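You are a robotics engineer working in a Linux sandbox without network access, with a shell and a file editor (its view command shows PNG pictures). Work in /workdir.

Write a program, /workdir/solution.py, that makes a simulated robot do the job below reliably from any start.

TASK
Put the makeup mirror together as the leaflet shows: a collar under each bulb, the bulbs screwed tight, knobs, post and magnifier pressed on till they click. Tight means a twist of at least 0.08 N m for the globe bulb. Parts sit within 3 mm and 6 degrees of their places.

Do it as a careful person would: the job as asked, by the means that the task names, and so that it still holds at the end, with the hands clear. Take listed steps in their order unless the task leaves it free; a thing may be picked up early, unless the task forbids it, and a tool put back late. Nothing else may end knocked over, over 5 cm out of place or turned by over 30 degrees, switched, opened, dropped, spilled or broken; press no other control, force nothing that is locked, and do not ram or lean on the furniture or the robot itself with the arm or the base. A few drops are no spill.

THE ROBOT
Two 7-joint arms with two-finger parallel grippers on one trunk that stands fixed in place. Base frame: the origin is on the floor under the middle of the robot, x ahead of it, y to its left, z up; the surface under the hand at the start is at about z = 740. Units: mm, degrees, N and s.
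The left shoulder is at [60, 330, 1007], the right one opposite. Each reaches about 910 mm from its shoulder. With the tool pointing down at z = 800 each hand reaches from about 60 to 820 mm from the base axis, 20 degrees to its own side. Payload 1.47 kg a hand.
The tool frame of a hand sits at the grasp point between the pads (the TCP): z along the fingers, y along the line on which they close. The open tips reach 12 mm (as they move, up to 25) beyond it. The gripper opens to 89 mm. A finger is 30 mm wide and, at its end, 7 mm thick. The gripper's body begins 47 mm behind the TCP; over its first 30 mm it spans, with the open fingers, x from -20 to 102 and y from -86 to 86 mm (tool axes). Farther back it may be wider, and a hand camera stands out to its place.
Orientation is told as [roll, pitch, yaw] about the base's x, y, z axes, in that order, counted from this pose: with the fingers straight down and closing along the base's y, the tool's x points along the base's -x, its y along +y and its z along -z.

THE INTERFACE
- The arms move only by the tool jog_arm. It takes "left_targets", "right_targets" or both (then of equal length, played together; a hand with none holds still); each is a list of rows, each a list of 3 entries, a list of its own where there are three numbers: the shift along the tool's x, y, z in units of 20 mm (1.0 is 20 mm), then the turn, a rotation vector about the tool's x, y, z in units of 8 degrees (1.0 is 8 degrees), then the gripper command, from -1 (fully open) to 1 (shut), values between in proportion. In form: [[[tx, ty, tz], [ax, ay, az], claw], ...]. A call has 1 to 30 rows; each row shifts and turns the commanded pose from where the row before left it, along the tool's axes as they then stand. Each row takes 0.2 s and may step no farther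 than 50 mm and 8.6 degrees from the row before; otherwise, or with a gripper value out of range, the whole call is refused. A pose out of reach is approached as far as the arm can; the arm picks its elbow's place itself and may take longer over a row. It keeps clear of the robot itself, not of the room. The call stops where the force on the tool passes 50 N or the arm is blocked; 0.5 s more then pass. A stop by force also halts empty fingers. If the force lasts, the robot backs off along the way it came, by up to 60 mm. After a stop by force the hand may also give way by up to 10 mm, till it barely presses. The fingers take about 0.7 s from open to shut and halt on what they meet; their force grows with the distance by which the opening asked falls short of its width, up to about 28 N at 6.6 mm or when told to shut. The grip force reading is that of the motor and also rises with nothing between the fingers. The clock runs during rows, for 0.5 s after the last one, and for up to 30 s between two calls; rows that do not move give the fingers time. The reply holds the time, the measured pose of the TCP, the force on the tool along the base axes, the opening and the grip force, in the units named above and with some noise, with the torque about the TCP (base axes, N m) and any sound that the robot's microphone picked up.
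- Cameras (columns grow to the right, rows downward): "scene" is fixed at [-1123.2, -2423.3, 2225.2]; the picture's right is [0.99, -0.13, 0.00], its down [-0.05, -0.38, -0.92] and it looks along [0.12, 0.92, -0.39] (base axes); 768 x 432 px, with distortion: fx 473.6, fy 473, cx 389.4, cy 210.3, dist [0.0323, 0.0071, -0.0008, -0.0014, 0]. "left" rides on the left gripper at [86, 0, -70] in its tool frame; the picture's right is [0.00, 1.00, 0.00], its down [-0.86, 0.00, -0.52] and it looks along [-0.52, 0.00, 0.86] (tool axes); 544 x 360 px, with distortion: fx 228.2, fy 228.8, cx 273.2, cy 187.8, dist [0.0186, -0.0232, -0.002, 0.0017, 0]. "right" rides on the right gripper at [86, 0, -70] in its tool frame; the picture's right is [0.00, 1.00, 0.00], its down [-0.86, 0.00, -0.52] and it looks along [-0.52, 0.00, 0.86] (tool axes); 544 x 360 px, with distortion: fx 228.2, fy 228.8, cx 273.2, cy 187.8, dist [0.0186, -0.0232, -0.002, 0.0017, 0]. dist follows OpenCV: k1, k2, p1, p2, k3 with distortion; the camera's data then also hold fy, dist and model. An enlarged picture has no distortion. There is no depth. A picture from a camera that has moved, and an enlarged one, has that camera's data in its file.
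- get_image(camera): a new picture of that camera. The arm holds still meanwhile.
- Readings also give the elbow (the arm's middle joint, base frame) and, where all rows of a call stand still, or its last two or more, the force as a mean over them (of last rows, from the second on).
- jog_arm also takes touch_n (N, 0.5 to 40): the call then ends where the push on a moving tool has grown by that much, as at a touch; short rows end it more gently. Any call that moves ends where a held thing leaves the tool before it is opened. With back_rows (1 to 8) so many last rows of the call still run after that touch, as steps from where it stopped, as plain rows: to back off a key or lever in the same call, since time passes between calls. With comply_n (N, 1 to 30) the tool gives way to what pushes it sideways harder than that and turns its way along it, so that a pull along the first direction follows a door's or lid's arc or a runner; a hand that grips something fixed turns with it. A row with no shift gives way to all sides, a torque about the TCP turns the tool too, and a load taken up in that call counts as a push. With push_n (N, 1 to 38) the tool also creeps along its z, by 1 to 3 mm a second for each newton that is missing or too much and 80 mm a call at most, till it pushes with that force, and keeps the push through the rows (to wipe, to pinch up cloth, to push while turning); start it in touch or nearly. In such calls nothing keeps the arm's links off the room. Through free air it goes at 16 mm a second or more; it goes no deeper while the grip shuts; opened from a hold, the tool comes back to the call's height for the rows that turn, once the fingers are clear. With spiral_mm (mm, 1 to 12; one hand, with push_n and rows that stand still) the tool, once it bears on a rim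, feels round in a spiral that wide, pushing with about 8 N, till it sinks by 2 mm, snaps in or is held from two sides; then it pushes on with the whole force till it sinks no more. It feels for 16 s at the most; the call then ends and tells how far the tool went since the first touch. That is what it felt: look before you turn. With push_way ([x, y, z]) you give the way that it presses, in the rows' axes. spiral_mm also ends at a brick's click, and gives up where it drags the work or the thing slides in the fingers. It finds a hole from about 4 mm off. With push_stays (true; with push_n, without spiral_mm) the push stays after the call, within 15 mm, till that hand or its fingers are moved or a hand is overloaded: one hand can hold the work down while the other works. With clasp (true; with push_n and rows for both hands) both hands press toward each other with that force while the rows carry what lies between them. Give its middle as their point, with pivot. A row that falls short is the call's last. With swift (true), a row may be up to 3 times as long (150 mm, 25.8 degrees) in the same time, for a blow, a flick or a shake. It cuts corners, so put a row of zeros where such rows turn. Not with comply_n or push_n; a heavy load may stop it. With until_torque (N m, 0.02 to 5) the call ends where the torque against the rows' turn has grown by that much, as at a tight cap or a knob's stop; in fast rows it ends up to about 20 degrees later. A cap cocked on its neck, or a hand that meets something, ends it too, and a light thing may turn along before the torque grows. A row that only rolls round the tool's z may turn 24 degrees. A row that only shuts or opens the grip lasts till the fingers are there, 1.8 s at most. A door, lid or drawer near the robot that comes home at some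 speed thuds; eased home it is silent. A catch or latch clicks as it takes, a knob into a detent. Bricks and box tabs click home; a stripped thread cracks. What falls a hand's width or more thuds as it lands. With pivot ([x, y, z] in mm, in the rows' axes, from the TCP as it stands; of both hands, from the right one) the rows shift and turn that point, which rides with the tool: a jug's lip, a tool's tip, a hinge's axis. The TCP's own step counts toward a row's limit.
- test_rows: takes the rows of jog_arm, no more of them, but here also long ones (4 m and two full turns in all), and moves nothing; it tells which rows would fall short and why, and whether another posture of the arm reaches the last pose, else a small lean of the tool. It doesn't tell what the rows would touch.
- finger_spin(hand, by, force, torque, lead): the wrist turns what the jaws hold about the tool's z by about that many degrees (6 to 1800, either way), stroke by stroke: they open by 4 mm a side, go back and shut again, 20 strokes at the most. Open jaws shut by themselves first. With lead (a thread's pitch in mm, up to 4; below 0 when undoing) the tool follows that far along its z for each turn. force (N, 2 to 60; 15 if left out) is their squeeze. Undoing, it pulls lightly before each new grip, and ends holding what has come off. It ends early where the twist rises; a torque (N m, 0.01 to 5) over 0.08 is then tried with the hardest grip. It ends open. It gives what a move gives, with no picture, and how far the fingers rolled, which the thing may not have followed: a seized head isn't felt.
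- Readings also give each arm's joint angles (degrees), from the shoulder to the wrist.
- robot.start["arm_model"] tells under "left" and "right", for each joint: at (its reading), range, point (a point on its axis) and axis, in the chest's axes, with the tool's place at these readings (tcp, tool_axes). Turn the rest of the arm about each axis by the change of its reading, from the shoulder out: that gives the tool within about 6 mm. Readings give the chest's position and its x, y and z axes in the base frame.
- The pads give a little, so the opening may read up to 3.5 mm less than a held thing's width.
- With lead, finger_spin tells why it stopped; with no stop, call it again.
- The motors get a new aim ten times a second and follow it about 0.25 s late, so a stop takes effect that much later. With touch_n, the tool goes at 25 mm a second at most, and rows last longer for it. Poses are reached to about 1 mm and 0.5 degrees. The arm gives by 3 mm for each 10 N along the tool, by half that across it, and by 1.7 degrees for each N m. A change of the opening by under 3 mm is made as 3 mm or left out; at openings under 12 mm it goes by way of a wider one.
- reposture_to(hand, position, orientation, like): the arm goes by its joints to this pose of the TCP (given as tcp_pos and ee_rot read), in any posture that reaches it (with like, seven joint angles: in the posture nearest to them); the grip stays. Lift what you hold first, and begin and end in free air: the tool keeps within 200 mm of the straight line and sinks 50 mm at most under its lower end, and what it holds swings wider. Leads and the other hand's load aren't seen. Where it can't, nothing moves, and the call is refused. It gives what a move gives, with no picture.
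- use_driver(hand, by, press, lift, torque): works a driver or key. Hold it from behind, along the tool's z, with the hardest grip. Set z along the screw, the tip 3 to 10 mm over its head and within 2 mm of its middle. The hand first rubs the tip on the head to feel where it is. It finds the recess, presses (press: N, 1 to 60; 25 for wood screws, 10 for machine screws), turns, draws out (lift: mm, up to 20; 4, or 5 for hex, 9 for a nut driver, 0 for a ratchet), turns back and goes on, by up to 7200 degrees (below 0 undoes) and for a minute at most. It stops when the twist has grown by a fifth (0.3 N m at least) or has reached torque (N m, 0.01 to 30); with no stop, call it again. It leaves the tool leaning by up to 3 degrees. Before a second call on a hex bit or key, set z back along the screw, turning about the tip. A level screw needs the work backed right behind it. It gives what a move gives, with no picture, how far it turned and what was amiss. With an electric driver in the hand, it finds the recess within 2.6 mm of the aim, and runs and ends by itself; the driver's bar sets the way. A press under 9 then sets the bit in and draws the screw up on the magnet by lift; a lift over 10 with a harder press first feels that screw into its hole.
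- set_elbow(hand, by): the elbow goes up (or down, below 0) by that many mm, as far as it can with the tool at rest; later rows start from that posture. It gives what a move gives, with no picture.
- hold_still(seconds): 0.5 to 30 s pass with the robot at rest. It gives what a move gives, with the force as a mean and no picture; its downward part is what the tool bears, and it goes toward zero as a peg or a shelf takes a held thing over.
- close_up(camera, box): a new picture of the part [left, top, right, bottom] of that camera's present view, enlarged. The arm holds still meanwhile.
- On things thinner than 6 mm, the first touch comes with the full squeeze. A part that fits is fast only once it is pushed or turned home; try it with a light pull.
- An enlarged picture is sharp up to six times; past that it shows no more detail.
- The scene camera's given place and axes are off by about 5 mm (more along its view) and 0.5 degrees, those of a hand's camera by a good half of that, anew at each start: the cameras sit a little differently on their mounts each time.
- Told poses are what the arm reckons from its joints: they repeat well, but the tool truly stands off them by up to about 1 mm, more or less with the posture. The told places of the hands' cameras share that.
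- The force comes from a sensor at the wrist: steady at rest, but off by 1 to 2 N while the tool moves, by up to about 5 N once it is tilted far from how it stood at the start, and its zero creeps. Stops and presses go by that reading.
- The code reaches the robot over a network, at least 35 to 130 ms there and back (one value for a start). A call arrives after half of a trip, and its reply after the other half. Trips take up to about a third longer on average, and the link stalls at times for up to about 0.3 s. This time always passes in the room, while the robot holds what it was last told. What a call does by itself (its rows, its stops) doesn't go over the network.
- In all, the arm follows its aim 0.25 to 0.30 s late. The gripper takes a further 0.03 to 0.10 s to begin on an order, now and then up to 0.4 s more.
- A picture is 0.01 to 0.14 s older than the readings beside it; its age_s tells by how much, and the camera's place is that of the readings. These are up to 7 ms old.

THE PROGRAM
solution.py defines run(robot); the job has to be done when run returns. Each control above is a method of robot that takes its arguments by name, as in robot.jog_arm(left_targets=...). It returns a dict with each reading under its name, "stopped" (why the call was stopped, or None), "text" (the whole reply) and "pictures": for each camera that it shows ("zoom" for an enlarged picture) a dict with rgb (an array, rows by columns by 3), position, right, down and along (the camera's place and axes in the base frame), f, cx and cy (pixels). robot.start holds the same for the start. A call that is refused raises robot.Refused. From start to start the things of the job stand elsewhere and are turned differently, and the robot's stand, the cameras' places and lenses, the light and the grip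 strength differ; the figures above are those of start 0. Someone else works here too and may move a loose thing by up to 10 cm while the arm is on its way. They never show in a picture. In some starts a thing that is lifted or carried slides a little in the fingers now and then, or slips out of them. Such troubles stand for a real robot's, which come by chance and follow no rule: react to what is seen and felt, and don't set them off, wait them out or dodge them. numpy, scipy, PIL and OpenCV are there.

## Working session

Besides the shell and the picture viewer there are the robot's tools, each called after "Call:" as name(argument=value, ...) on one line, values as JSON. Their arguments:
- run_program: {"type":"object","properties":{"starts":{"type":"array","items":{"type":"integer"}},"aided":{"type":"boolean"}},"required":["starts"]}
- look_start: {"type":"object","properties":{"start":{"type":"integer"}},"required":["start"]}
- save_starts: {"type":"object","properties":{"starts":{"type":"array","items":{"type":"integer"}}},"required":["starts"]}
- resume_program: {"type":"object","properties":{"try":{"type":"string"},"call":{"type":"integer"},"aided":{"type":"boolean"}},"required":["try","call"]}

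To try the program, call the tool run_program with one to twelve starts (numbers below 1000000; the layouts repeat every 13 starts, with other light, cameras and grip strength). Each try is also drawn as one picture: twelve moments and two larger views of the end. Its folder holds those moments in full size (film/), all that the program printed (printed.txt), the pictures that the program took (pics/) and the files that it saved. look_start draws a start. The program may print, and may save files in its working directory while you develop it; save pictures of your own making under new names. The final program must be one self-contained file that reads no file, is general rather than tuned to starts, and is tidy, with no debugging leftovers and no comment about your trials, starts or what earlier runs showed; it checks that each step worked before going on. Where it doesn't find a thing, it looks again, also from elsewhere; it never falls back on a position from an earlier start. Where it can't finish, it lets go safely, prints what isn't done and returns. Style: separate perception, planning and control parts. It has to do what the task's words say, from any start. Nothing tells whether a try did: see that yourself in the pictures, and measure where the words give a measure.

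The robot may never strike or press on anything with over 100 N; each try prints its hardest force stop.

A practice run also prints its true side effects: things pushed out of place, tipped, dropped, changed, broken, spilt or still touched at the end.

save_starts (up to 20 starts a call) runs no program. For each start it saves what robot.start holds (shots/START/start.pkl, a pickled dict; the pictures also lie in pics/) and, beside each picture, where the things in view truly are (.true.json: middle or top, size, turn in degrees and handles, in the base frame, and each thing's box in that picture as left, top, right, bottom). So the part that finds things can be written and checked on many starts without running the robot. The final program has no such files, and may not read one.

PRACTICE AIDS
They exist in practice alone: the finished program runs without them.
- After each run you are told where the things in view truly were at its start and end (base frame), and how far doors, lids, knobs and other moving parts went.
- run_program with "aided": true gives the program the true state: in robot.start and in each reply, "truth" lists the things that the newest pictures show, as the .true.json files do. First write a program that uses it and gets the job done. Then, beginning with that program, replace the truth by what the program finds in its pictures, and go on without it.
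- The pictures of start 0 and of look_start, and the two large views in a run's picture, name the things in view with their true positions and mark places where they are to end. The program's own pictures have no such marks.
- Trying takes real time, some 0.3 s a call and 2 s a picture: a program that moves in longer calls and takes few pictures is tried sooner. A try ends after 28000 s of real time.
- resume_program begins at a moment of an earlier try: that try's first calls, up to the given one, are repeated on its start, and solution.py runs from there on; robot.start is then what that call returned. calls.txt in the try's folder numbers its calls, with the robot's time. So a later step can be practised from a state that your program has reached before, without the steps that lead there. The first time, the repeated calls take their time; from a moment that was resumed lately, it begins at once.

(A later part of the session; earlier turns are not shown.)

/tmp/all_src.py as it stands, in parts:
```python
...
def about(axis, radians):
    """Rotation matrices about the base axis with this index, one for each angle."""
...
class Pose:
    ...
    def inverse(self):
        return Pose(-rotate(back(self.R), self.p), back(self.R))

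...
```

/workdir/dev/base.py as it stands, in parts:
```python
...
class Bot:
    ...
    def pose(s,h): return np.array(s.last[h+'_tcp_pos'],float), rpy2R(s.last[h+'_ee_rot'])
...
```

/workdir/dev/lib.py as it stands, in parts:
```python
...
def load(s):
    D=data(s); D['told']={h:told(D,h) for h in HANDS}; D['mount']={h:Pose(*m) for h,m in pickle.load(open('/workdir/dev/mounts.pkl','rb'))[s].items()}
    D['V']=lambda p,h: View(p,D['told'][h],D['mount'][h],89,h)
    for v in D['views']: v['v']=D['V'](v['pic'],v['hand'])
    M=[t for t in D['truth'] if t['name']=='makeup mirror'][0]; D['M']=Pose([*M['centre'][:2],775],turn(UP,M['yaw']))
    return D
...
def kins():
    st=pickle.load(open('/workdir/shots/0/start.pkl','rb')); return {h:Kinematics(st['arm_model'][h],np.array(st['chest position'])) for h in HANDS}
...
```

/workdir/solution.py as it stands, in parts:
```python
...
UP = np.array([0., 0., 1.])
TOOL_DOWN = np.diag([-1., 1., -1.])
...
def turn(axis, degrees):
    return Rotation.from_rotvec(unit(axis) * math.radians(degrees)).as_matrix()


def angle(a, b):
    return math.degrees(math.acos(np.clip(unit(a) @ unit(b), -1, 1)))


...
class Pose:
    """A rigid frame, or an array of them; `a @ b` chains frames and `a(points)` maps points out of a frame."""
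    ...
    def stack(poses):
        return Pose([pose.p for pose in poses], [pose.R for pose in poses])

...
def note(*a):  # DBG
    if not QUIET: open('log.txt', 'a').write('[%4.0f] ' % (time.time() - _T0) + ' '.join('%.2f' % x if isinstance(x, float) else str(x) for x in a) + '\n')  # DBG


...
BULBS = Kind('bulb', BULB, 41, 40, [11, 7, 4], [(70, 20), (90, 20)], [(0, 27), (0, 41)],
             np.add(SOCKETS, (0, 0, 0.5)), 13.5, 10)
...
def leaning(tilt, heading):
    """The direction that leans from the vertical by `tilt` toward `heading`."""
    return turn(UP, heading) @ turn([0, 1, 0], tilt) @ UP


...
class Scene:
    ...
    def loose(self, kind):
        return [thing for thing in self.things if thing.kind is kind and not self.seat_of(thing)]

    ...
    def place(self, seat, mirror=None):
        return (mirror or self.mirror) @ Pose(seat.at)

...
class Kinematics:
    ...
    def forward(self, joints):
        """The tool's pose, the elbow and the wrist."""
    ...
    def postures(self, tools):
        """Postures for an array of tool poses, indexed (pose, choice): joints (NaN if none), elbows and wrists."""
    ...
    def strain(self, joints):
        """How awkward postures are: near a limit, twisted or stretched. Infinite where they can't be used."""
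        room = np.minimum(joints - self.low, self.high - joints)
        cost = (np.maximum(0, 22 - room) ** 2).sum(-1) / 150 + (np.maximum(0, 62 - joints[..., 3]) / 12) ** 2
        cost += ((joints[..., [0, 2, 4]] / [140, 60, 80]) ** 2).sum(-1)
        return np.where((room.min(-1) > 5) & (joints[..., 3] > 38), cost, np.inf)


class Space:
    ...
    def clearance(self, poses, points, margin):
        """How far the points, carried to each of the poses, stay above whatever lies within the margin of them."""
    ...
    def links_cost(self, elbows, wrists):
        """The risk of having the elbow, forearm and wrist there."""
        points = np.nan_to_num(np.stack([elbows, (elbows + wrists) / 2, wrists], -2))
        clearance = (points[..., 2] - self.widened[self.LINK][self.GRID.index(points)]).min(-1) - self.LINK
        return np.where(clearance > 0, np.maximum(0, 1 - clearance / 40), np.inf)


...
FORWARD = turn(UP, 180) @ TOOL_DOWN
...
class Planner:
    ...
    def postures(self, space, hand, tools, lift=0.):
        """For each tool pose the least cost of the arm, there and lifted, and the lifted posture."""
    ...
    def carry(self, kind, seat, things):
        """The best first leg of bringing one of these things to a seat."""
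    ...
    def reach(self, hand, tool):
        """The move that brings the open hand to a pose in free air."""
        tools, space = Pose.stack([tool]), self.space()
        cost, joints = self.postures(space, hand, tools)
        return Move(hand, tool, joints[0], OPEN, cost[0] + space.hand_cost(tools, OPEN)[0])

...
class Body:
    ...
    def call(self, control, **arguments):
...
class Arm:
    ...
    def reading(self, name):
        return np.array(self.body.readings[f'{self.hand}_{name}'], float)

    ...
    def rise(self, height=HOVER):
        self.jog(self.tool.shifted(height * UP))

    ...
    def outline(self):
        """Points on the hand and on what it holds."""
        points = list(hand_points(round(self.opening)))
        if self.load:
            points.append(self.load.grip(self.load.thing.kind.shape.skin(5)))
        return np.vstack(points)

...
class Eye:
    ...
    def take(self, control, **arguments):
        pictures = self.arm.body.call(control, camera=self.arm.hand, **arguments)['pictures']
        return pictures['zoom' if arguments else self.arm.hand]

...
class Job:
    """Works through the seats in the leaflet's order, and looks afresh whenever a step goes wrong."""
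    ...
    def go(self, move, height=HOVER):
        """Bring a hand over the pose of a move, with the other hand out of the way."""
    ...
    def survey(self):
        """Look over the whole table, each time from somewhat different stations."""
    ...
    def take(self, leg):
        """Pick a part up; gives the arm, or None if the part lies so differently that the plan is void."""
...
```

```bash
cd /workdir; cat dev/build.py; cp solution.py /tmp/sol_015.py; cat > /tmp/exp.py <<'E'


def run(robot):
    job = Job(robot)
    job.survey()
    seat = [s for s in job.scene.seats if s.kind is BULBS][0]
    K = job.planner.kinematics['left']
    arm = job.arms['left']
    rng = np.random.default_rng(1)
    log = []

    def attempt(B, tag, like=True):
        A = arm.reading('joint angles'); t0 = job.body.readings['time']
        tool = K.forward(B)[0]
        angles = Rotation.from_matrix(tool.R @ TOOL_DOWN).as_euler('xyz', degrees=True)
        try:
            r = job.body.call('reposture_to', hand='left', position=tool.p.tolist(), orientation=angles.tolist(), **(dict(like=list(map(float, B))) if like else {}))
            ok = not r['stopped']
        except robot.Refused as e:
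            ok = False
        t = K.forward(np.linspace(A, B, 20))[0]; up = t.R[0].T @ UP
        tl = [angle(R @ up, UP) for R in t.R]
        note(tag, 'ok' if ok else 'NO', A, B, 'tilt max/end', max(tl), tl[-1], 'dt', job.body.readings['time'] - t0, 'jerr', np.abs(arm.reading('joint angles') - B).max())
        log.append((tag, ok, A, B, job.body.readings['time'] - t0))
        pickle.dump(log, open('moves.pkl', 'wb'))
        return ok

    def target():
        space = job.planner.space()
        while True:
            R = turn(leaning(90, rng.uniform(0, 360)), rng.uniform(0, 50)) @ turn(UP, rng.uniform(0, 360)) @ TOOL_DOWN
            tool = Pose([rng.uniform(380, 600), rng.uniform(-50, 180), rng.uniform(960, 1040)], R)
            J, e, w = K.postures(Pose.stack([tool]))
            c = (K.strain(J) + space.links_cost(e, w))[0]
            c[e[0, :, 1] > 360] = np.inf
            ok = np.flatnonzero(c < 3)
            if not len(ok): continue
            B = J[0, rng.choice(ok)]; A = arm.reading('joint angles')
            t, e, w = K.forward(np.linspace(A, B, 30))
            stray = np.linalg.norm(t.p - np.linspace(t.p[0], t.p[-1], 30), axis=1)
            if stray.max() < 150 and t.p[:, 2].min() > t.p[[0, -1], 2].min() - 35 and space.clearance(t, arm.outline(), space.BODY).min() > 30 and e[:, 1].max() < 370 and w[:, 1].max() < 340:
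                return B

    PAIRS = [([47.7, -2.4, -27, 146.5, -79.9, -28.5, 49.4], [39.78, -33.09, -10.09, 147.48, -5.48, 18.76, 80]),
             ([-49.3, -15.7, 68.9, 138., -104.6, -41.3, 79.6], [57.42, -21.39, -13.74, 134.16, -6.89, 6.95, 80.])]

    def stepwise(B, tag, n):
        A = arm.reading('joint angles')
        return all(attempt(q, tag) for q in np.linspace(A, B, n + 1)[1:])

    job.go(job.planner.reach('left', Pose([450, 130, 1020], FORWARD)), 0)
    home = arm.reading('joint angles')
    for A, B in PAIRS:
        stepwise(np.array(B), 'E-toB', 1); stepwise(np.array(A), 'E-toA', 1); stepwise(np.array(B), 'E-AB', 1); stepwise(home, 'E-home', 1)
    for i in range(15):
        attempt(target(), 'empty')
    bulbs = [t for t in job.scene.loose(BULBS) if angle(t.pose.axis, UP) < 30] or job.scene.loose(BULBS)
    for _ in range(4):
        leg = job.planner.carry(BULBS, job.scene.place(max((s for s in job.scene.seats if s.kind is BULBS), key=lambda s: job.scene.place(s).p[1])), bulbs)
        if job.take(leg): break
    note('took', leg.take.hand, arm.opening)
    arm.rise(100)
    move = job.planner.reach('left', Pose([450, 130, 1020], arm.tool.R))
    job.go(move, 0)
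    stepwise(home, 'L-home', 6)
    for A, B in PAIRS:
        A, B = np.array(A), np.array(B)
        for q, tag in ((B, 'toB'), (A, 'toA'), (B, 'AB'), (home, 'home')):
            for n in 1, 2, 4, 8:
                if stepwise(q, f'L-{tag}-{n}', n): break
    for i in range(70):
        B = target()
        if not attempt(B, 'load'):
            for n in 2, 4, 8:
                if stepwise(B, f'step{n}', n): break
E
cat /tmp/sol_015.py /tmp/exp.py > solution.py
```

```text
import glob,sys,re
src=''.join(open(f).read().rstrip('\n')+'\n\n\n' for f in sorted(glob.glob('/workdir/dev/src/*.py')))
if 'final' in sys.argv:
    src=''.join(l for l in src.splitlines(True) if not l.rstrip().endswith('# DBG'))
src=re.sub(r'\n{4,}','\n\n\n',src).rstrip('\n')+'\n'
compile(src,'solution.py','exec')
open('/workdir/solution.py','w').write(src); print(len(src.splitlines()),'lines')
import ast,builtins,symtable
top=symtable.symtable(src,'s','exec'); defined={s.get_name() for s in top.get_symbols() if s.is_assigned() or s.is_imported() or s.is_namespace()}
used=set()
def walk(t):
    for s in t.get_symbols():
        if s.is_referenced() and (s.is_global() or t is top): used.add(s.get_name())
    for c in t.get_children(): walk(c)
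walk(top)
print('undefined',used-defined-set(dir(builtins)),'unused',defined-used-{'run'})
tree=ast.parse(src); attrs={n.attr for n in ast.walk(tree) if isinstance(n,ast.Attribute)}
print('unused methods',[f.name for c in tree.body if isinstance(c,ast.ClassDef) for f in c.body if isinstance(f,ast.FunctionDef) and f.name not in attrs and not f.name.startswith('__')])
print('long',[i+1 for i,l in enumerate(src.splitlines()) if len(l)>120 and not l.endswith('# DBG')])
```

Call:
run_program(starts=[57])

```text
start 57: the program ran to its end; ended at 512 s after 235 calls; force stops 0; side effects: globe is still touched; picture: runs/016_start57/film.png
truly, at the start (base frame, mm): makeup mirror middle [584.0, -46.0, 768.0], turned -9.0 degrees; bulb collar middle [605.0, -255.0, 755.0], turned -94.0 degrees; bulb collar middle [532.0, -402.0, 755.0], turned -85.0 degrees; bulb collar middle [654.0, -233.0, 755.0], turned -25.0 degrees; bulb collar middle [702.0, -304.0, 755.0], turned -145.0 degrees; bulb collar middle [740.0, -264.0, 755.0], turned -94.0 degrees; bulb collar middle [760.0, -333.0, 755.0], turned 169.0 degrees; globe bulb middle [586.0, 200.0, 784.0], turned -94.0 degrees; globe bulb middle [535.0, 336.0, 769.0], turned 10.0 degrees; globe bulb middle [803.0, 255.0, 766.0], turned -36.0 degrees; globe bulb middle [510.0, 212.0, 769.0], turned 68.0 degrees; globe bulb middle [625.0, 338.0, 769.0], turned -42.0 degrees; globe bulb middle [753.0, 388.0, 757.0], turned 101.0 degrees; control knob middle [457.0, -390.0, 757.0], turned -143.0 degrees; control knob middle [720.0, -402.0, 757.0], turned 67.0 degrees; magnifier post middle [533.0, -252.0, 770.0], turned -94.0 degrees
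truly, at the end (base frame, mm): makeup mirror middle [584.0, -46.0, 768.0], turned -9.0 degrees; bulb collar middle [605.0, -255.0, 755.0], turned -94.0 degrees; bulb collar middle [532.0, -402.0, 755.0], turned -85.0 degrees; bulb collar middle [654.0, -233.0, 755.0], turned -25.0 degrees; bulb collar middle [702.0, -304.0, 755.0], turned -145.0 degrees; bulb collar middle [740.0, -264.0, 755.0], turned -94.0 degrees; bulb collar middle [760.0, -333.0, 755.0], turned 169.0 degrees; globe bulb middle [406.0, 18.0, 1030.0], turned -44.0 degrees; globe bulb middle [535.0, 336.0, 769.0], turned 10.0 degrees; globe bulb middle [803.0, 255.0, 766.0], turned -36.0 degrees; globe bulb middle [510.0, 212.0, 769.0], turned 68.0 degrees; globe bulb middle [625.0, 338.0, 769.0], turned -42.0 degrees; globe bulb middle [753.0, 388.0, 757.0], turned 101.0 degrees; control knob middle [457.0, -390.0, 757.0], turned -143.0 degrees; control knob middle [720.0, -402.0, 757.0], turned 67.0 degrees; magnifier middle [445.0, -329.0, 756.0], turned 83.0 degrees
```

```bash
cd /workdir; python3 dev/build.py >/dev/null; grep -E "E-|empty|L-|load|step|took" runs/016_start57/log.txt | sed -E 's/\[ *[-0-9. ]+\] \[ *[-0-9. ]+\] tilt/tilt/' | cut -c1-100
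```

```text
[ 209] E-toB ok tilt max/end 46.62 46.62 dt 1.80 jerr 2.68
[ 213] E-toA ok tilt max/end 56.96 56.96 dt 2.40 jerr 3.20
[ 217] E-AB ok tilt max/end 57.27 57.27 dt 2.30 jerr 2.28
[ 219] E-home ok tilt max/end 46.76 46.76 dt 1.90 jerr 0.30
[ 223] E-toB ok tilt max/end 59.85 59.85 dt 2.00 jerr 2.49
[ 227] E-toA ok tilt max/end 63.14 60.34 dt 2.90 jerr 0.40
[ 232] E-AB ok tilt max/end 60.46 60.46 dt 2.90 jerr 2.19
[ 235] E-home ok tilt max/end 60.01 60.01 dt 2.00 jerr 1.00
[ 242] empty ok tilt max/end 27.25 27.16 dt 4.70 jerr 0.79
[ 248] empty ok tilt max/end 25.13 13.54 dt 4.40 jerr 2.16
[ 251] empty ok tilt max/end 11.44 6.41 dt 2.30 jerr 0.64
[ 256] empty ok tilt max/end 9.76 9.76 dt 3.30 jerr 1.70
[ 259] empty ok tilt max/end 44.21 44.21 dt 1.80 jerr 1.82
[ 266] empty ok tilt max/end 37.70 17.94 dt 5.30 jerr 3.01
[ 273] empty ok tilt max/end 45.35 45.35 dt 5.10 jerr 4.45
[ 277] empty ok tilt max/end 60.29 60.29 dt 2.50 jerr 0.35
[ 282] empty ok tilt max/end 45.80 13.46 dt 3.60 jerr 3.00
[ 289] empty ok tilt max/end 30.70 30.48 dt 4.60 jerr 5.28
[ 298] empty ok tilt max/end 28.27 28.27 dt 5.90 jerr 5.58
[ 302] empty ok tilt max/end 32.42 32.42 dt 2.80 jerr 0.52
[ 306] empty ok tilt max/end 17.72 17.72 dt 2.40 jerr 1.02
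[ 309] empty ok tilt max/end 18.86 18.86 dt 1.90 jerr 0.37
[ 315] empty ok tilt max/end 44.85 44.85 dt 3.90 jerr 1.01
[ 353] took left 39.60
[ 366] L-home ok tilt max/end 0.66 0.66 dt 0.90 jerr 1.48
[ 368] L-home ok tilt max/end 0.76 0.76 dt 0.90 jerr 2.83
[ 371] L-home ok tilt max/end 0.46 0.46 dt 0.90 jerr 4.30
[ 373] L-home ok tilt max/end 0.57 0.57 dt 0.90 jerr 5.67
[ 375] L-home ok tilt max/end 0.79 0.79 dt 0.90 jerr 0.18
[ 377] L-home ok tilt max/end 0.60 0.60 dt 0.90 jerr 1.30
[ 383] L-toB-1 ok tilt max/end 46.78 46.78 dt 2.10 jerr 1.88
[ 383] L-toA-1 NO tilt max/end 56.94 56.94 dt 0.00 jerr 76.30
[ 387] L-toA-2 ok tilt max/end 38.07 38.07 dt 1.60 jerr 3.25
[ 387] L-toA-2 NO tilt max/end 24.48 24.48 dt 0.00 jerr 41.40
[ 390] L-toA-4 ok tilt max/end 7.83 7.83 dt 1.00 jerr 4.95
[ 393] L-toA-4 ok tilt max/end 6.79 6.79 dt 1.10 jerr 0.70
[ 396] L-toA-4 ok tilt max/end 6.09 6.09 dt 1.00 jerr 1.23
[ 398] L-toA-4 ok tilt max/end 5.04 5.04 dt 1.10 jerr 1.60
[ 399] L-AB-1 NO tilt max/end 57.39 57.39 dt 0.00 jerr 73.02
[ 399] L-AB-2 NO tilt max/end 24.70 24.70 dt 0.00 jerr 36.51
[ 402] L-AB-4 ok tilt max/end 10.78 10.78 dt 1.30 jerr 0.47
[ 405] L-AB-4 ok tilt max/end 15.09 15.09 dt 1.20 jerr 1.99
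[ 408] L-AB-4 ok tilt max/end 18.02 18.02 dt 1.10 jerr 3.46
[ 411] L-AB-4 ok tilt max/end 20.49 20.49 dt 1.30 jerr 2.28
[ 417] L-home-1 ok tilt max/end 46.56 46.56 dt 2.10 jerr 0.30
[ 424] L-toB-1 ok tilt max/end 60.05 60.05 dt 2.50 jerr 3.59
[ 425] L-toA-1 NO tilt max/end 63.45 60.60 dt 0.00 jerr 105.20
[ 432] L-toA-2 ok tilt max/end 51.96 51.96 dt 2.40 jerr 3.90
[ 440] L-toA-2 ok tilt max/end 34.25 34.25 dt 3.00 jerr 0.40
[ 442] L-AB-1 NO tilt max/end 60.56 60.56 dt 0.00 jerr 106.42
[ 450] L-AB-2 ok tilt max/end 33.98 33.98 dt 3.10 jerr 1.80
[ 457] L-AB-2 ok tilt max/end 51.51 51.51 dt 2.30 jerr 2.99
[ 464] L-home-1 ok tilt max/end 59.91 59.91 dt 2.30 jerr 0.30
[ 473] load ok tilt max/end 45.72 45.72 dt 3.10 jerr 0.54
[ 482] load ok tilt max/end 69.88 69.88 dt 3.00 jerr 0.23
[ 492] load ok tilt max/end 48.47 41.09 dt 3.60 jerr 2.41
[ 500] load ok tilt max/end 34.18 34.18 dt 2.60 jerr 0.24
[ 510] load ok tilt max/end 17.33 11.34 dt 3.90 jerr 0.77
[ 522] load ok tilt max/end 16.08 16.08 dt 3.70 jerr 3.01
[ 535] load ok tilt max/end 33.00 25.71 dt 4.70 jerr 1.47
[ 543] load ok tilt max/end 31.65 31.65 dt 2.60 jerr 3.03
[ 544] load NO tilt max/end 52.05 49.07 dt 0.00 jerr 310.10
[ 545] step2 NO tilt max/end 32.79 32.79 dt 0.00 jerr 155.05
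[ 552] step4 ok tilt max/end 11.54 11.54 dt 2.60 jerr 3.61
[ 558] step4 ok tilt max/end 34.22 34.22 dt 2.30 jerr 0.99
[ 565] step4 ok tilt max/end 51.56 51.56 dt 2.40 jerr 0.87
[ 573] step4 ok tilt max/end 62.16 62.16 dt 2.30 jerr 0.48
[ 574] load NO tilt max/end 73.18 55.83 dt 0.00 jerr 280.20
[ 584] step2 ok tilt max/end 71.41 71.41 dt 3.80 jerr 0.70
[ 594] step2 ok tilt max/end 36.77 36.77 dt 3.50 jerr 2.51
[ 600] load ok tilt max/end 24.20 24.20 dt 1.90 jerr 0.40
[ 607] load ok tilt max/end 33.72 33.72 dt 2.40 jerr 2.64
[ 611] load ok tilt max/end 37.02 37.02 dt 1.50 jerr 0.25
[ 623] load ok tilt max/end 53.27 53.27 dt 4.40 jerr 1.80
[ 630] load ok tilt max/end 21.31 21.31 dt 2.50 jerr 3.12
[ 638] load ok tilt max/end 13.40 13.40 dt 3.00 jerr 2.36
[ 650] load ok tilt max/end 34.44 34.44 dt 4.40 jerr 3.06
[ 659] load ok tilt max/end 28.27 22.11 dt 2.90 jerr 1.24
[ 663] load ok tilt max/end 43.34 43.34 dt 1.70 jerr 3.04
[ 672] load ok tilt max/end 56.92 56.10 dt 3.10 jerr 3.48
[ 684] load ok tilt max/end 46.64 46.64 dt 4.40 jerr 0.20
[ 690] load ok tilt max/end 14.99 14.99 dt 2.20 jerr 1.29
[ 702] load ok tilt max/end 47.86 47.86 dt 4.30 jerr 3.46
[ 704] load NO tilt max/end 36.86 22.05 dt 0.00 jerr 152.60
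[ 710] step2 ok tilt max/end 35.57 35.57 dt 2.50 jerr 1.27
[ 717] step2 ok tilt max/end 19.29 18.66 dt 2.40 jerr 2.30
[ 727] load ok tilt max/end 32.88 32.88 dt 3.60 jerr 8.82
[ 740] load ok tilt max/end 63.07 53.59 dt 4.50 jerr 0.87
[ 749] load ok tilt max/end 51.71 51.71 dt 3.00 jerr 1.22
[ 761] load ok tilt max/end 38.20 38.20 dt 4.50 jerr 3.47
[ 769] load ok tilt max/end 35.75 35.75 dt 2.60 jerr 4.52
[ 784] load ok tilt max/end 27.17 15.11 dt 5.30 jerr 0.69
[ 796] load ok tilt max/end 23.57 20.72 dt 4.10 jerr 5.19
[ 808] load ok tilt max/end 28.01 25.60 dt 4.20 jerr 0.92
[ 821] load ok tilt max/end 31.33 31.33 dt 4.70 jerr 2.58
[ 833] load ok tilt max/end 29.51 20.50 dt 4.00 jerr 3.52
[ 846] load ok tilt max/end 36.96 36.96 dt 4.90 jerr 0.96
[ 862] load ok tilt max/end 26.80 14.16 dt 5.70 jerr 2.98
[ 872] load ok tilt max/end 25.19 23.52 dt 3.30 jerr 5.41
[ 883] load ok tilt max/end 52.89 50.62 dt 4.00 jerr 1.33
[ 896] load ok tilt max/end 44.88 38.66 dt 5.30 jerr 1.20
[ 901] load ok tilt max/end 20.25 20.25 dt 1.90 jerr 4.11
[ 910] load ok tilt max/end 37.07 37.07 dt 3.10 jerr 2.73
[ 917] load ok tilt max/end 50.27 50.27 dt 2.50 jerr 2.00
[ 923] load ok tilt max/end 12.62 12.62 dt 2.90 jerr 3.59
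[ 930] load ok tilt max/end 24.52 24.52 dt 2.50 jerr 3.51
[ 935] load ok tilt max/end 28.45 28.45 dt 1.80 jerr 4.06
[ 946] load ok tilt max/end 40.54 40.54 dt 4.00 jerr 2.33
[ 951] load ok tilt max/end 33.32 33.32 dt 1.80 jerr 3.64
[ 956] load ok tilt max/end 34.13 34.13 dt 1.90 jerr 1.59
[ 961] load ok tilt max/end 22.36 22.36 dt 2.40 jerr 4.89
[ 969] load ok tilt max/end 56.51 56.51 dt 2.90 jerr 0.78
[ 981] load ok tilt max/end 24.30 24.30 dt 4.60 jerr 4.07
[ 990] load ok tilt max/end 22.13 21.25 dt 3.70 jerr 3.03
[ 999] load ok tilt max/end 16.75 2.56 dt 3.10 jerr 3.33
[ 999] load NO tilt max/end 48.19 48.19 dt 0.00 jerr 208.80
[1007] step2 ok tilt max/end 31.11 31.11 dt 3.00 jerr 3.74
[1015] step2 ok tilt max/end 57.21 57.21 dt 2.80 jerr 5.65
[1016] load NO tilt max/end 80.03 78.99 dt 0.00 jerr 243.20
[1017] step2 NO tilt max/end 53.20 53.20 dt 0.00 jerr 121.60
[1023] step4 ok tilt max/end 24.96 24.96 dt 2.30 jerr 2.79
[1029] step4 ok tilt max/end 29.78 29.78 dt 2.20 jerr 29.53
[1030] step4 NO tilt max/end 29.59 29.59 dt 0.00 jerr 80.90
[1033] step8 ok tilt max/end 7.76 7.76 dt 1.30 jerr 2.73
[1036] step8 ok tilt max/end 7.72 7.72 dt 1.10 jerr 2.25
[1039] step8 ok tilt max/end 7.40 7.40 dt 1.20 jerr 1.13
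[1042] step8 ok tilt max/end 7.67 7.67 dt 1.20 jerr 2.03
[1045] step8 ok tilt max/end 7.87 7.87 dt 1.20 jerr 1.39
[1048] step8 ok tilt max/end 8.26 8.26 dt 1.10 jerr 1.54
[1051] step8 ok tilt max/end 8.46 8.46 dt 1.20 jerr 1.52
[1054] step8 ok tilt max/end 8.53 8.53 dt 1.20 jerr 2.06
[1055] load NO tilt max/end 70.72 70.72 dt 0.00 jerr 193.30
[1056] step2 NO tilt max/end 48.89 48.89 dt 0.00 jerr 96.65
[1060] step4 ok tilt max/end 26.12 26.12 dt 1.90 jerr 6.80
[1064] step4 ok tilt max/end 25.91 25.91 dt 1.80 jerr 17.61
[1069] step4 ok tilt max/end 25.83 25.83 dt 1.70 jerr 29.71
[1074] step4 ok tilt max/end 24.69 24.69 dt 1.80 jerr 1.71
[1081] load ok tilt max/end 35.83 35.00 dt 2.80 jerr 0.19
[1088] load ok tilt max/end 46.61 46.61 dt 2.50 jerr 2.40
[1094] load ok tilt max/end 32.22 32.22 dt 2.30 jerr 1.13
[1110] load ok tilt max/end 25.45 20.76 dt 5.80 jerr 3.08
[1116] load ok tilt max/end 31.28 31.28 dt 2.20 jerr 0.40
[1124] load ok tilt max/end 40.04 40.04 dt 3.10 jerr 2.41
[1135] load ok tilt max/end 16.13 16.13 dt 3.70 jerr 3.67
[1142] load ok tilt max/end 17.74 14.98 dt 2.80 jerr 5.41
[1153] load ok tilt max/end 24.41 24.22 dt 3.70 jerr 2.22
[1159] load ok tilt max/end 31.20 31.20 dt 1.90 jerr 4.36
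[1167] load ok tilt max/end 20.92 18.30 dt 3.00 jerr 0.68
[1169] load NO tilt max/end 46.86 46.86 dt 0.00 jerr 279.70
[1178] step2 ok tilt max/end 21.48 18.28 dt 3.60 jerr 2.93
[1188] step2 ok tilt max/end 59.99 59.99 dt 3.50 jerr 6.16
[1199] load ok tilt max/end 41.44 32.80 dt 4.40 jerr 0.64
[1205] load ok tilt max/end 22.88 22.88 dt 2.00 jerr 0.48
```

```bash
cd /workdir; cat > /tmp/r3.py <<'E'
exec(open('/workdir/dev/lib.py').read())
K=kins()['left']; print(K.shoulder,K.upper,K.fore,K.hand)
for run,n in (('015_start60',1),('015_start55',2)):
    d=pickle.load(open(f'/workdir/runs/{run}/trouble{n}.pkl','rb'))
    mat=Pose(*d['poses']['mat']); low=d['table'][0]
    j=d['joints']['left']; a=np.radians(j*K.sign)
    upper=about(2,a[0])@about(1,a[1])@about(2,a[2]); fore=upper@about(1,a[3])
    t,e,w=K.forward(j); corner=e+fore@(K.fore*[1,0,0]); uc=K.shoulder+upper@(K.upper*[0,0,1])
    wall=lambda p: mat.inverse()(p)[0]-low[0]
    print(run,'mat x',mat.R[:,0],'elbow',e,wall(e),'corner',corner,wall(corner),'upper corner',uc,wall(uc),'wrist',wall(w),'shoulder',wall(K.shoulder),'elbow axis',upper[:,1], 'sides',wall(e+90*upper[:,1]),wall(e-90*upper[:,1]))
E
python3 /tmp/r3.py; python3 - <<'E'
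import cv2,glob
im=cv2.imread('/workdir/runs/015_start60/pics/000_scene.png') if glob.glob('/workdir/runs/015_start60/pics/000_scene.png') else None
print(glob.glob('/workdir/runs/015_start60/film/*'))
a=[cv2.imread(p) for p in sorted(glob.glob('/workdir/runs/015_start60/film/*'))]
print(a[0].shape)
import numpy as np
c=[cv2.resize(x[130:370,420:720],None,fx=2.2,fy=2.2,interpolation=cv2.INTER_CUBIC) for x in (a[0],a[9],a[10],a[11])]
cv2.imwrite('/tmp/z.png',np.vstack([np.hstack(c[:2]),np.hstack(c[2:])]))
E
```

```text
[  59.9  330.  1007.1] [ 52.48   0.   293.  ] [-77.53  -0.   342.44] [-75.96  -0.   246.89]
015_start60 mat x [-0.06 -1.   -0.  ] elbow [ 213.05  403.93 1251.4 ] 121.67960158492502 corner [ 283.97  388.94 1278.92] 132.35376730968386 upper corner [ 167.91  428.98 1260.85] 99.40882074073807 wrist 316.8685339167131 shoulder 204.7313918539582 elbow axis [ 0.35  0.81 -0.47] sides 46.881640852931696 196.4775623169184
015_start55 mat x [ 0. -1. -0.] elbow [ 245.54  421.39 1221.09] 100.93492480798074 corner [ 307.92  432.5  1265.77] 89.95314595370093 upper corner [ 201.77  446.53 1235.45] 75.70679960351816 wrist 297.81146229435575 shoulder 191.96185732132693 elbow axis [ 0.26  0.78 -0.56] sides 30.55687579377752 171.312973822184
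['/workdir/runs/015_start60/film/07_835s.png', '/workdir/runs/015_start60/film/01_47s.png', '/workdir/runs/015_start60/film/06_575s.png', '/workdir/runs/015_start60/film/09_1212s.png', '/workdir/runs/015_start60/film/04_268s.png', '/workdir/runs/015_start60/film/03_189s.png', '/workdir/runs/015_start60/film/08_981s.png', '/workdir/runs/015_start60/film/00_0s.png', '/workdir/runs/015_start60/film/05_417s.png', '/workdir/runs/015_start60/film/10_1420s.png', '/workdir/runs/015_start60/film/02_113s.png', '/workdir/runs/015_start60/film/11_1680s.png']
(400, 640, 3)
```

View /tmp/z.png

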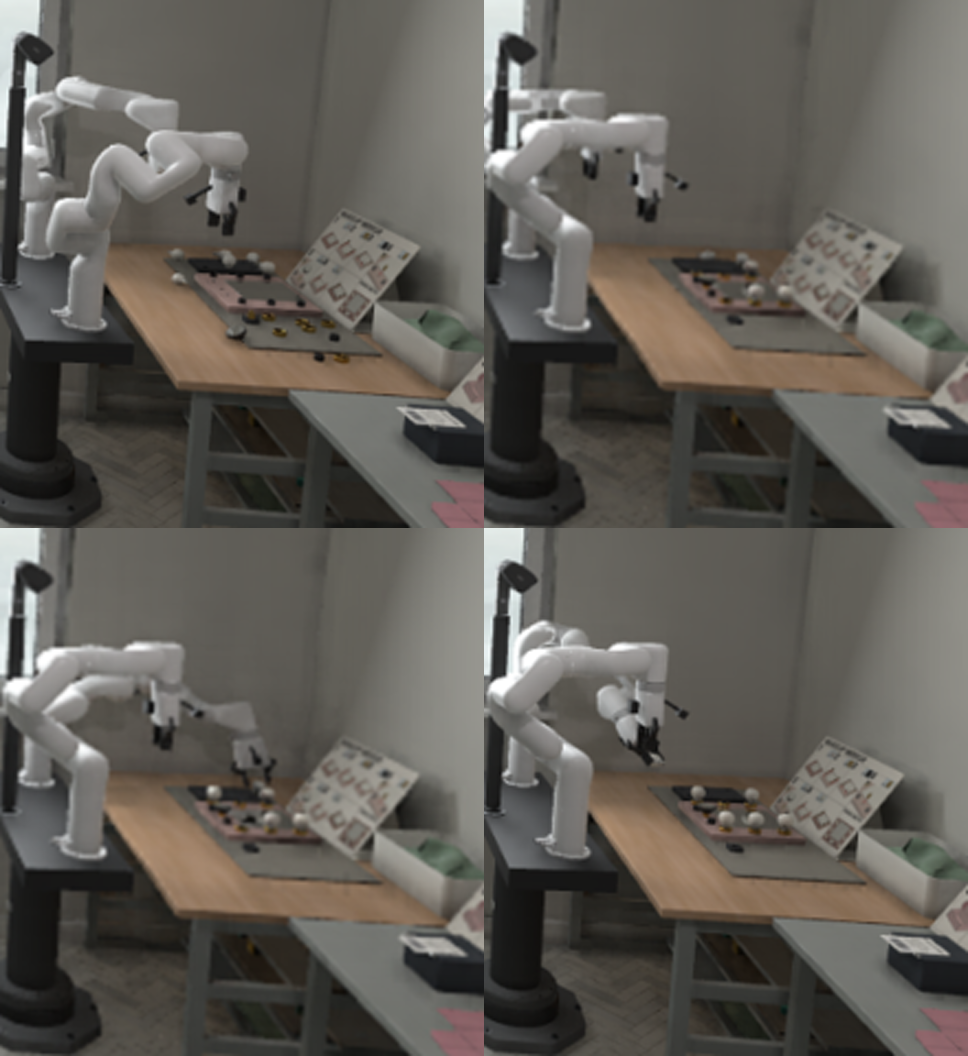

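```bash
cd /workdir; grep -v cand runs/015_start64/log.txt | grep -B7 -A1 TROUBLE | cut -c1-220; echo; grep -h " grip " runs/015_start*/log.txt | awk '{print}' | cut -c1-150 | python3 -c "
import sys,re
for l in sys.stdin:
    if 'plan' in l: continue
    v=[float(x) for x in re.findall(r'-?\d+\.\d*',l)]
    if v[0]<0.5 or v[5]>v[0]+0.06 or v[4]>2: print(l.rstrip())
"; grep -h replan runs/015_start*/log.txt; for s in 52 53 55 61 62 63 64; do tail -1 runs/015_start$s/calls.txt; tail -1 runs/015_start$s/log.txt | cut -c1-30; done
```

```text
[ 501]   felt 0.28 [ 0.49 -0.16  0.29]
[ 507]   inspect collar 0.86 0.87 [-0.09  0.05 -0.22] 0.61
[ 507] == call 88 collar [-120.    0.    0.] bring
[ 509]  plan right 0.23 final [ 596.02 -405.36  755.57] 0.01 tilt 0.01 0.38 grip [ 0.   0.  20.4] open 50.00
[ 519]   travel right 0 [ 596.02 -405.36  830.97] err 0.10 2.58
[ 521]   take 0.77 1.00 [ 0.54 -0.48 -0.11] 0.01 [ 596.56 -405.84  755.46]
[ 531]   shut 0.00 [-0.36 -0.36  0.04] [0.4 0.3 0.1]
[ 535] TROUBLE the fingers did not take it properly
[ 536] == call 97 collar [-120.   82.    0.] survey
--
[3967]   tighten 0.15 [ 0.3  0.4 -0.4]
[3971]   tighten 0.44 [-0.2  0.2 -0.3]
[3979]   inspect bulb 0.70 0.95 [ 0.03  0.05 -0.62] 0.18
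[3979] == call 757 bulb [120.    0.    0.5] bring
[3982]  plan left 7.18 STAGE [843.86 106.39 769.3 ] 69.54 tilt 30.46 30.00 grip [ 0.    0.   13.15] open 54.00
[3992]   travel left 0 [838.71 110.61 835.63] err 0.21 2.99
[3996]   take 0.65 1.00 [ 0.45 -1.21  0.  ] 0.60 [844.37 105.45 769.64]
[4013] TROUBLE the fingers do not get round it
[4015] == call 768 bulb [120.   82.    0.5] survey

[ 968]   grip knob 0.38 [-1.38  0.1  -0.7 ] 1.50 loose 0.92 [ 0.25  0.   -3.2 ] 0.19
[3343]   grip bulb 0.34 [-0.65  0.39 -0.34] 0.10 loose 0.74 [ 1.35 -0.03 -5.5 ] 0.86
[3408]   grip bulb 0.61 [ 0.06 -0.29 -0.09] 0.62 loose 0.73 [ 19.33   0.79 -24.96] 46.04
[3564]   grip bulb 0.60 [ 0.02 -0.15 -0.06] 0.24 loose 0.73 [ 19.3    0.94 -24.91] 46.22
[3599]   grip bulb 0.66 [ 0.07 -0.23 -0.04] 0.77 loose 0.75 [-7.81  0.03 15.1 ] 25.74
[4826]   grip bulb 0.54 [-0.67 -0.07 -0.57] 1.52 loose 0.70 [-2.03 -0.62 -0.79] 5.02
[2065]   grip bulb 0.59 [0.1  0.08 0.64] 0.37 loose 0.75 [-26.8   -0.05  -6.43] 42.02
[4723]   grip bulb 0.38 [0.18 0.07 0.01] 0.18 loose 0.61 [-3.65  0.49 -8.6 ] 13.19
[4740]   grip bulb 0.51 [0.18 0.32 0.06] 0.85 loose 0.66 [-1.23  0.38  1.83] 2.08
[2058]   grip magnifier 0.77 [-0.3   0.31 -0.29] 1.09 loose 0.92 [ 0.02 -0.14 -0.88] 0.36
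[3315]   grip bulb 0.68 [ 0.16 -0.39  0.53] 1.09 loose 0.77 [-0.46 -1.05  0.98] 1.33
[2143]   grip bulb 0.76 [0.08 0.02 0.26] 0.94 loose 0.83 [-6.24 -0.1  -0.61] 8.70
[3561]   grip bulb 0.64 [-0.29 -0.14 -0.31] 2.85 loose 0.72 [-0.96 -0.11  2.01] 6.42
[3646]   grip bulb 0.66 [-0.24  0.02 -0.18] 1.01 loose 0.73 [ 0.57 -0.12 -1.64] 0.84
[3575]  replan 12.70 45.55 5.27 False
[4725]  replan 2.31 13.37 10.21 False
940 1739.6 s hold_still
[5268]   travel right 0 [ 270.
883 1794.0 s hold_still
[5262]   travel right 0 [ 270.
947 1909.4 s hold_still
[5508]   travel left 0 [ 270. 
965 1988.8 s hold_still
[5561]   travel right 0 [ 270.
924 1689.2 s hold_still
[4889]   travel left 0 [ 270. 
863 1806.3 s hold_still
[5137]   travel left 0 [ 270. 
1020 1853.7 s hold_still
[5339]   travel left 0 [ 270. 
```

```bash
cd /workdir; cat dev/src/14_things.py dev/src/10_shapes.py; cat dev/ed.py; cat /tmp/t8.py
```

```text
FINGER_EDGES = Wires([np.array(edge) * [1, side, 1] for side in (1, -1) for edge in (
    [(-10.7, 44.45, 10.9), (13.3, 44.45, 10.9)], [(-14.2, 44.45, 6.9), (-14.2, 44.45, -13.1)],
    [(16.3, 47.45, 9.8), (16.3, 50.45, 9.8)], [(16.3, 51.45, 7.8), (16.3, 51.45, -4.2)])])

COLLAR = Turned([(12.7, 0), (17.2, 0), (18, 0.8), (18, 12.2), (17.2, 13), (12.7, 13), (11.2, 11.5), (11.2, 1.5)])
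KNOB = Turned([(0, 0), (11.9, 0), (11.9, 15.1), (11.1, 15.9), (0, 15.9)])
POST = Turned([(0, 0), (5.85, 0), (5.85, 10), (8.85, 10), (8.85, 26), (3.85, 26), (3.85, 33), (2.9, 34), (0, 34)])
MAGNIFIER = Turned([(0, 0), (16, 0), (16, 9.8), (26, 9.8), (27, 10.8), (27, 19), (26, 20), (24.2, 20), (0, 20)],
                   smooth=(2, 3, 4, 5, 6))
BULB = Turned([(0, 0), (3.5, 0), (6, 2), (6, 15), (9.2, 16), (13.1, 24.8), (17.2, 28.8), (20, 35), (20, 46.6),
               (17, 53.7), (12, 58.4), (5.5, 60.8), (0, 61.3)], smooth=(1, 2, 4, 5, 6, 7, 8, 9, 10, 11))
SOCKET = Turned([(7.2, 1), (8.2, 0), (11, 0), (11, 13), (10, 14), (8.6, 14), (7.2, 12.6)], smooth=(0, 1))
SHAFT = Turned([(0, 0), (3, 0), (3, 9.1), (2.1, 10), (0, 10)])

TABLE_Z, MAT_Z, HOLDER_Z, TRAY_Z, FACE_Z = 740., 749., 763., 767., 775.
MAT, TRAY, HOLDER = Box.slab(784, 336, 9), Box.slab(200, 132, 18), Box.slab(36, 36, 14)
FRAME, GLASS = Box.slab(304, 260, 26), Box([-88, -62, -1], [88, 118, 0])
SOCKETS = [(x, y, 0) for x in (-120, 120) for y in (-82, 0, 82)]
SHAFTS = [(-62, -102, 0), (62, -102, 0)]
POST_HOLE = (0, -96, 0)
FITTINGS = [(SOCKET, at) for at in SOCKETS] + [(SHAFT, at) for at in SHAFTS]
HOLE = ring(7)
BULB_LEAD, BULB_TURNS, TIGHT = 2.5, 6, 0.08     # the thread's pitch, the most turns to give, the twist asked for


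@dataclass(eq=False)
class Kind:
    """One sort of part. Its shape stands on the origin, the way it sits in the finished mirror."""
    name: str
    shape: Turned
    waist: float    # the height at which it is gripped
    width: float    # its width there
    depths: list    # how far beyond the waist the finger tips may reach, the firmest grip first
    rests: list     # how it rests on a flat top: (tilt, height of the waist)
    perches: list   # the same for the other ways in which it may be found
    seats: list     # its places in the mirror's frame
    meets: float    # how far above its place it first meets the mirror
    holds: float    # how far above its place it may be let go


COLLARS = Kind('collar', COLLAR, 6.5, 36, [4.2, 2.5, 1, -0.3], [(0, 6.5), (90, 18)], [(30, 15)], SOCKETS, 14, 4)
KNOBS = Kind('knob', KNOB, 8, 24, [5.7, 4, 2, 0], [(0, 8), (90, 12)], [(25, 12)], SHAFTS, 10, 4)
POSTS = Kind('post', POST, 18, 18, [5.7, 4, 2.4, 1.2, 0], [(0, 18), (90, 9)], [(0, 22)],
             [np.add(POST_HOLE, (0, 0, -10))], 10, 5)
MAGNIFIERS = Kind('magnifier', MAGNIFIER, 15, 54, [9, 6, 3], [(0, 15)], [(25, 19)],
                  [np.add(POST_HOLE, (0, 0, 16))], 8, 4)
BULBS = Kind('bulb', BULB, 41, 40, [11, 7, 4], [(70, 20), (90, 20)], [(0, 27), (0, 41)],
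             np.add(SOCKETS, (0, 0, 0.5)), 13.5, 10)
LEAFLET_ORDER = [COLLARS, KNOBS, POSTS, MAGNIFIERS, BULBS]


@dataclass(eq=False)
class Thing:
    kind: Kind
    pose: Pose

    @property
    def waist(self):
        return self.pose([0, 0, self.kind.waist])


@dataclass(eq=False)
class Seat:
    """One place in the mirror, the part that stands in it, and whether that part is fast."""
    kind: Kind
    at: np.ndarray
    below: 'Seat' = None    # the seat that has to be finished first
    thing: Thing = None
    done: bool = False
    setbacks: int = 0


def resting(kind, waist, axis):
    """The pose of a part from the place of its waist and the direction of its axis."""
    return Pose.along(waist - kind.waist * unit(axis), axis)


def leaning(tilt, heading):
    """The direction that leans from the vertical by `tilt` toward `heading`."""
    return turn(UP, heading) @ turn([0, 1, 0], tilt) @ UP


# ------------------------------------------------------------------ geometry

class Turned:
    """A solid of revolution about z, given by its section (radius, height), counter-clockwise."""
    CELL = 0.1

    def __init__(self, section, smooth=()):
        self.section = np.array(section, float)
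        self.radius = self.section[:, 0].max()
        self.low, self.high = self.section[:, 1].min(), self.section[:, 1].max()
        self.middle = np.array([0, 0, (self.low + self.high) / 2])
        self.run = np.roll(self.section, -1, 0) - self.section
        self.normals = unit(self.run[:, ::-1] * [1, -1])
        self.smooth = smooth
        corners = np.round((self.section - [0, self.low]) / self.CELL).astype(np.int32)
        solid = cv2.fillPoly(np.zeros(corners.max(0)[::-1] + 2, np.uint8), [corners], 1)
        solid = np.hstack([solid[:, :0:-1], solid])
        self.solid = ndimage.binary_erosion(solid, iterations=2)[:, solid.shape[1] // 2:]

    def contains(self, points):
        row = np.round((points[..., 2] - self.low) / self.CELL).astype(int)
        col = np.round(np.hypot(points[..., 0], points[..., 1]) / self.CELL).astype(int)
        return self.solid[np.clip(row, 0, len(self.solid) - 1), np.minimum(col, self.solid.shape[1] - 1)]

    def hides(self, points, eye):
        """Whether the solid stands between each of the points and the eye."""
        rays = unit(eye - points)
        size = math.hypot(self.radius, (self.high - self.low) / 2)
        nearest = ((self.middle - points) * rays).sum(1)
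        steps = np.maximum(nearest[:, None] + np.linspace(-size, size, int(3 * size)), 0)
        return self.contains(points[:, None] + steps[..., None] * rays[:, None]).any(1)

    def contour(self, eye, spacing):
        """Points and tangents of the rims and limbs that an eye sees."""
        reach, bearing = math.hypot(eye[0], eye[1]), math.atan2(eye[1], eye[0])
        points, tangents = [], []
        for i, (r, h) in enumerate(self.section):
            if r > 0:
                a = bearing + np.linspace(0, 2 * np.pi, max(12, int(2 * np.pi * r / spacing)), endpoint=False)
                front = [nr * (reach * np.cos(a - bearing) - r) + nh * (eye[2] - h) > 0
                         for nr, nh in self.normals[[i - 1, i]]]
                a = a[front[0] ^ front[1] if i in self.smooth else front[0] | front[1]]
                points.append(np.c_[r * np.cos(a), r * np.sin(a), np.full(len(a), h)])
                tangents.append(np.c_[-np.sin(a), np.cos(a), np.zeros(len(a))])
            (nr, nh), (dr, dh) = self.normals[i], self.run[i]
            if nr > 0.05 and abs(r - nh * (eye[2] - h) / nr) < reach:
                count = max(1, round(math.hypot(dr, dh) / spacing))
                share = (np.arange(count) + 0.5) / count
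                for side in (1, -1):
                    a = bearing + side * math.acos((r - nh * (eye[2] - h) / nr) / reach)
                    line = np.array([dr * math.cos(a), dr * math.sin(a), dh])
                    points.append([r * math.cos(a), r * math.sin(a), h] + share[:, None] * line)
                    tangents.append(np.tile(unit(line), (count, 1)))
        points, tangents = np.vstack(points), np.vstack(tangents)
        seen = ~self.hides(points, eye)
        return points[seen], tangents[seen]

    @lru_cache(maxsize=None)
    def skin(self, spacing):
        """Points spread over the surface."""
        points = []
        for corner, run in zip(self.section, self.run):
            for r, h in corner + np.arange(0, 1, spacing / np.linalg.norm(run))[:, None] * run:
                a = np.linspace(0, 2 * np.pi, int(2 * np.pi * r / spacing) + 1, endpoint=False)
                points.append(np.c_[r * np.cos(a), r * np.sin(a), np.full(len(a), h)])
        return np.vstack(points)


class Wires:
    """Straight edges, each given by its two ends."""

    def __init__(self, segments):
        self.segments = np.array(segments, float)
        self.middle = self.segments.mean((0, 1))
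        self.radius = np.linalg.norm(self.segments - self.middle, axis=-1).max()

    def contour(self, eye, spacing):
        points, tangents = [], []
        for a, b in self.segments:
            count = max(2, int(min(np.linalg.norm(b - a), 60) / spacing))
            points.append(a + (b - a) * ((np.arange(count) + 0.5) / count)[:, None])
            tangents.append(np.tile(unit(b - a), (count, 1)))
        return np.vstack(points), np.vstack(tangents)


class Box:
    """A block between two corners."""

    def __init__(self, a, b):
        self.low, self.high = np.minimum(a, b).astype(float), np.maximum(a, b).astype(float)

    @staticmethod
    def slab(length, width, depth):
        """A block that hangs below the origin."""
        return Box([-length / 2, -width / 2, -depth], [length / 2, width / 2, 0])

    def contour(self, eye, spacing):
        """The edges of the faces that an eye sees."""
        ends, facing = np.array([self.low, self.high]), np.array([eye < self.low, eye > self.high])
        edges = []
        for i, j in (1, 2), (0, 2), (0, 1):
            for a, b in np.ndindex(2, 2):
                edge = ends.copy()
                edge[:, i], edge[:, j] = ends[a, i], ends[b, j]
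                if facing[a, i] or facing[b, j]:
                    edges.append(edge)
        return Wires(edges).contour(eye, spacing)

    def covers(self, points, margin=0.):
        return ((points[..., :2] >= self.low[:2] - margin) & (points[..., :2] <= self.high[:2] + margin)).all(-1)

    def hides(self, points, eye):
        rays = points - eye
        rays = np.where(np.abs(rays) < 1e-9, 1e-9, rays)
        a, b = (self.low - eye) / rays, (self.high - eye) / rays
        enter, leave = np.minimum(a, b).max(-1), np.maximum(a, b).min(-1)
        return (enter < leave) & (enter < 0.99)

    def skin(self, spacing, faces=1):
        """Points spread over the surface, or with faces=2 along the edges."""
        ticks = [np.linspace(a, b, math.ceil((b - a) / spacing) + 1) for a, b in zip(self.low, self.high)]
        points = np.stack(np.meshgrid(*ticks), -1).reshape(-1, 3)
        return points[((points == self.low) | (points == self.high)).sum(1) >= faces]


class Group:
    """Shapes that stand at fixed offsets from one another."""

    def __init__(self, members):
        self.members = [(shape, np.array(offset, float)) for shape, offset in members]

    def contour(self, eye, spacing):
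        found = [(shape.contour(eye - offset, spacing), offset) for shape, offset in self.members]
        return np.vstack([c[0] + offset for c, offset in found]), np.vstack([c[1] for c, _ in found])


def ring(radius, height=0., sides=36):
    a = np.linspace(0, 2 * np.pi, sides + 1)
    corners = np.c_[radius * np.cos(a), radius * np.sin(a), np.full(sides + 1, height)]
    return Wires(np.stack([corners[:-1], corners[1:]], 1))


import os
os.chdir('/workdir/dev/src')
def sub(f,a,b,n=1):
    s=open(f).read(); assert a in s,(f,a); open(f,'w').write(s.replace(a,b,n))
def between(f,a,b,new):
    s=open(f).read(); i=s.index(a); j=s.index(b,i) if b else len(s); open(f,'w').write(s[:i]+new+s[j:])
exec(open('/workdir/dev/lib.py').read())
os.chdir('/tmp'); QUIET=True
def gd(k,g):
    w=g([0,0,k.waist]); return 'p%.0f%s x%.0f d%.0f'%(math.degrees(math.atan2(-g.axis[0],-g.axis[2])),'s%.0f'%math.degrees(math.asin(np.clip(g.axis[1],-1,1))) if abs(g.axis[1])>.1 else '',w[0],tip_depth(k.width)-w[2])
only=os.environ.get('ONLY','')
for s in [int(a) for a in sys.argv[1:]]:
    C=scene_of(s); P=Planner(C,kins()); t=time.time(); print('==',s,s%13)
    for ss,c,h in (43,[583.3,-246.3,758],42),(50,[554,-173.5,758],-58):
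        if ss==s and C.missing(POSTS): C.add(Thing(POSTS,Pose.along(np.array(c)-17*leaning(90,h),leaning(90,h))))
    J={h:P.reach(h,PARKING[h]).joints for h in HANDS}; PK=dict(J)
    def go(m,load=None):
        o=''
        for h,j,op,ld in (HANDS[m.hand=='left'],PK[HANDS[m.hand=='left']],50,None),(m.hand,m.joints,m.opening,load):
            if J[h] is j: continue
            body=np.vstack(list(hand_points(round(op)))+([ld[1](ld[0].shape.skin(5))] if ld else []))
            r=next(P.routes(h,J[h],j,body),None)
            if r is None: o+='!ROUTE'; pickle.dump((h,J[h],j,body,[(t.kind.name,t.pose.p,t.pose.R) for t in C.things]),open(f'/tmp/route{s}.pkl','wb'))
            elif len(r)>1: o+='~%d'%len(r)
            J[h]=j
        return o
    for k in LEAFLET_ORDER:
        seats=sorted([x for x in C.seats if x.kind is k],key=lambda x:-min(np.linalg.norm(C.place(x).p-K.shoulder) for K in P.kinematics.values()))
        out=[]
        for seat in seats:
            o=''
            if only and k.name not in only:
                if C.loose(k): seat.thing=C.loose(k)[0]; seat.thing.pose=C.place(seat); seat.done=True
                continue
            for n in range(4):
                if not C.loose(k): break
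                L=P.carry(k,C.place(seat),C.loose(k))
                if not np.isfinite(L.cost): o+='FAIL'; break
                o+=go(L.take); C.things.remove(L.thing); o+=go(replace(L.put,opening=k.width),(k,L.grip)); C.things.append(L.thing)
                o+='%s%.1f%s%s'%(L.take.hand[0],L.cost,'[%s]'%gd(k,L.grip) if L.cost>3 or not L.final else '','' if L.final else '>%.0f>'%angle(L.goal.axis,UP))
                L.thing.pose=L.goal
                if L.final:
                    seat.thing=L.thing; seat.done=True
                    if k is BULBS: m,st=P.screw(L.thing,L.goal); o+='S%d/%.0f'%(st,angle(m.tool.axis,-UP) if m.hand else -1); o+=go(m) if m.hand else 'FAIL'
                    elif k is not COLLARS: m=P.press(L.thing); o+='P%.0f'%(m.cost)+go(m)
                    break
            out.append(o)
        if out: print(k.name[:3],' | '.join(out))
    print(round(time.time()-t),'s')
```

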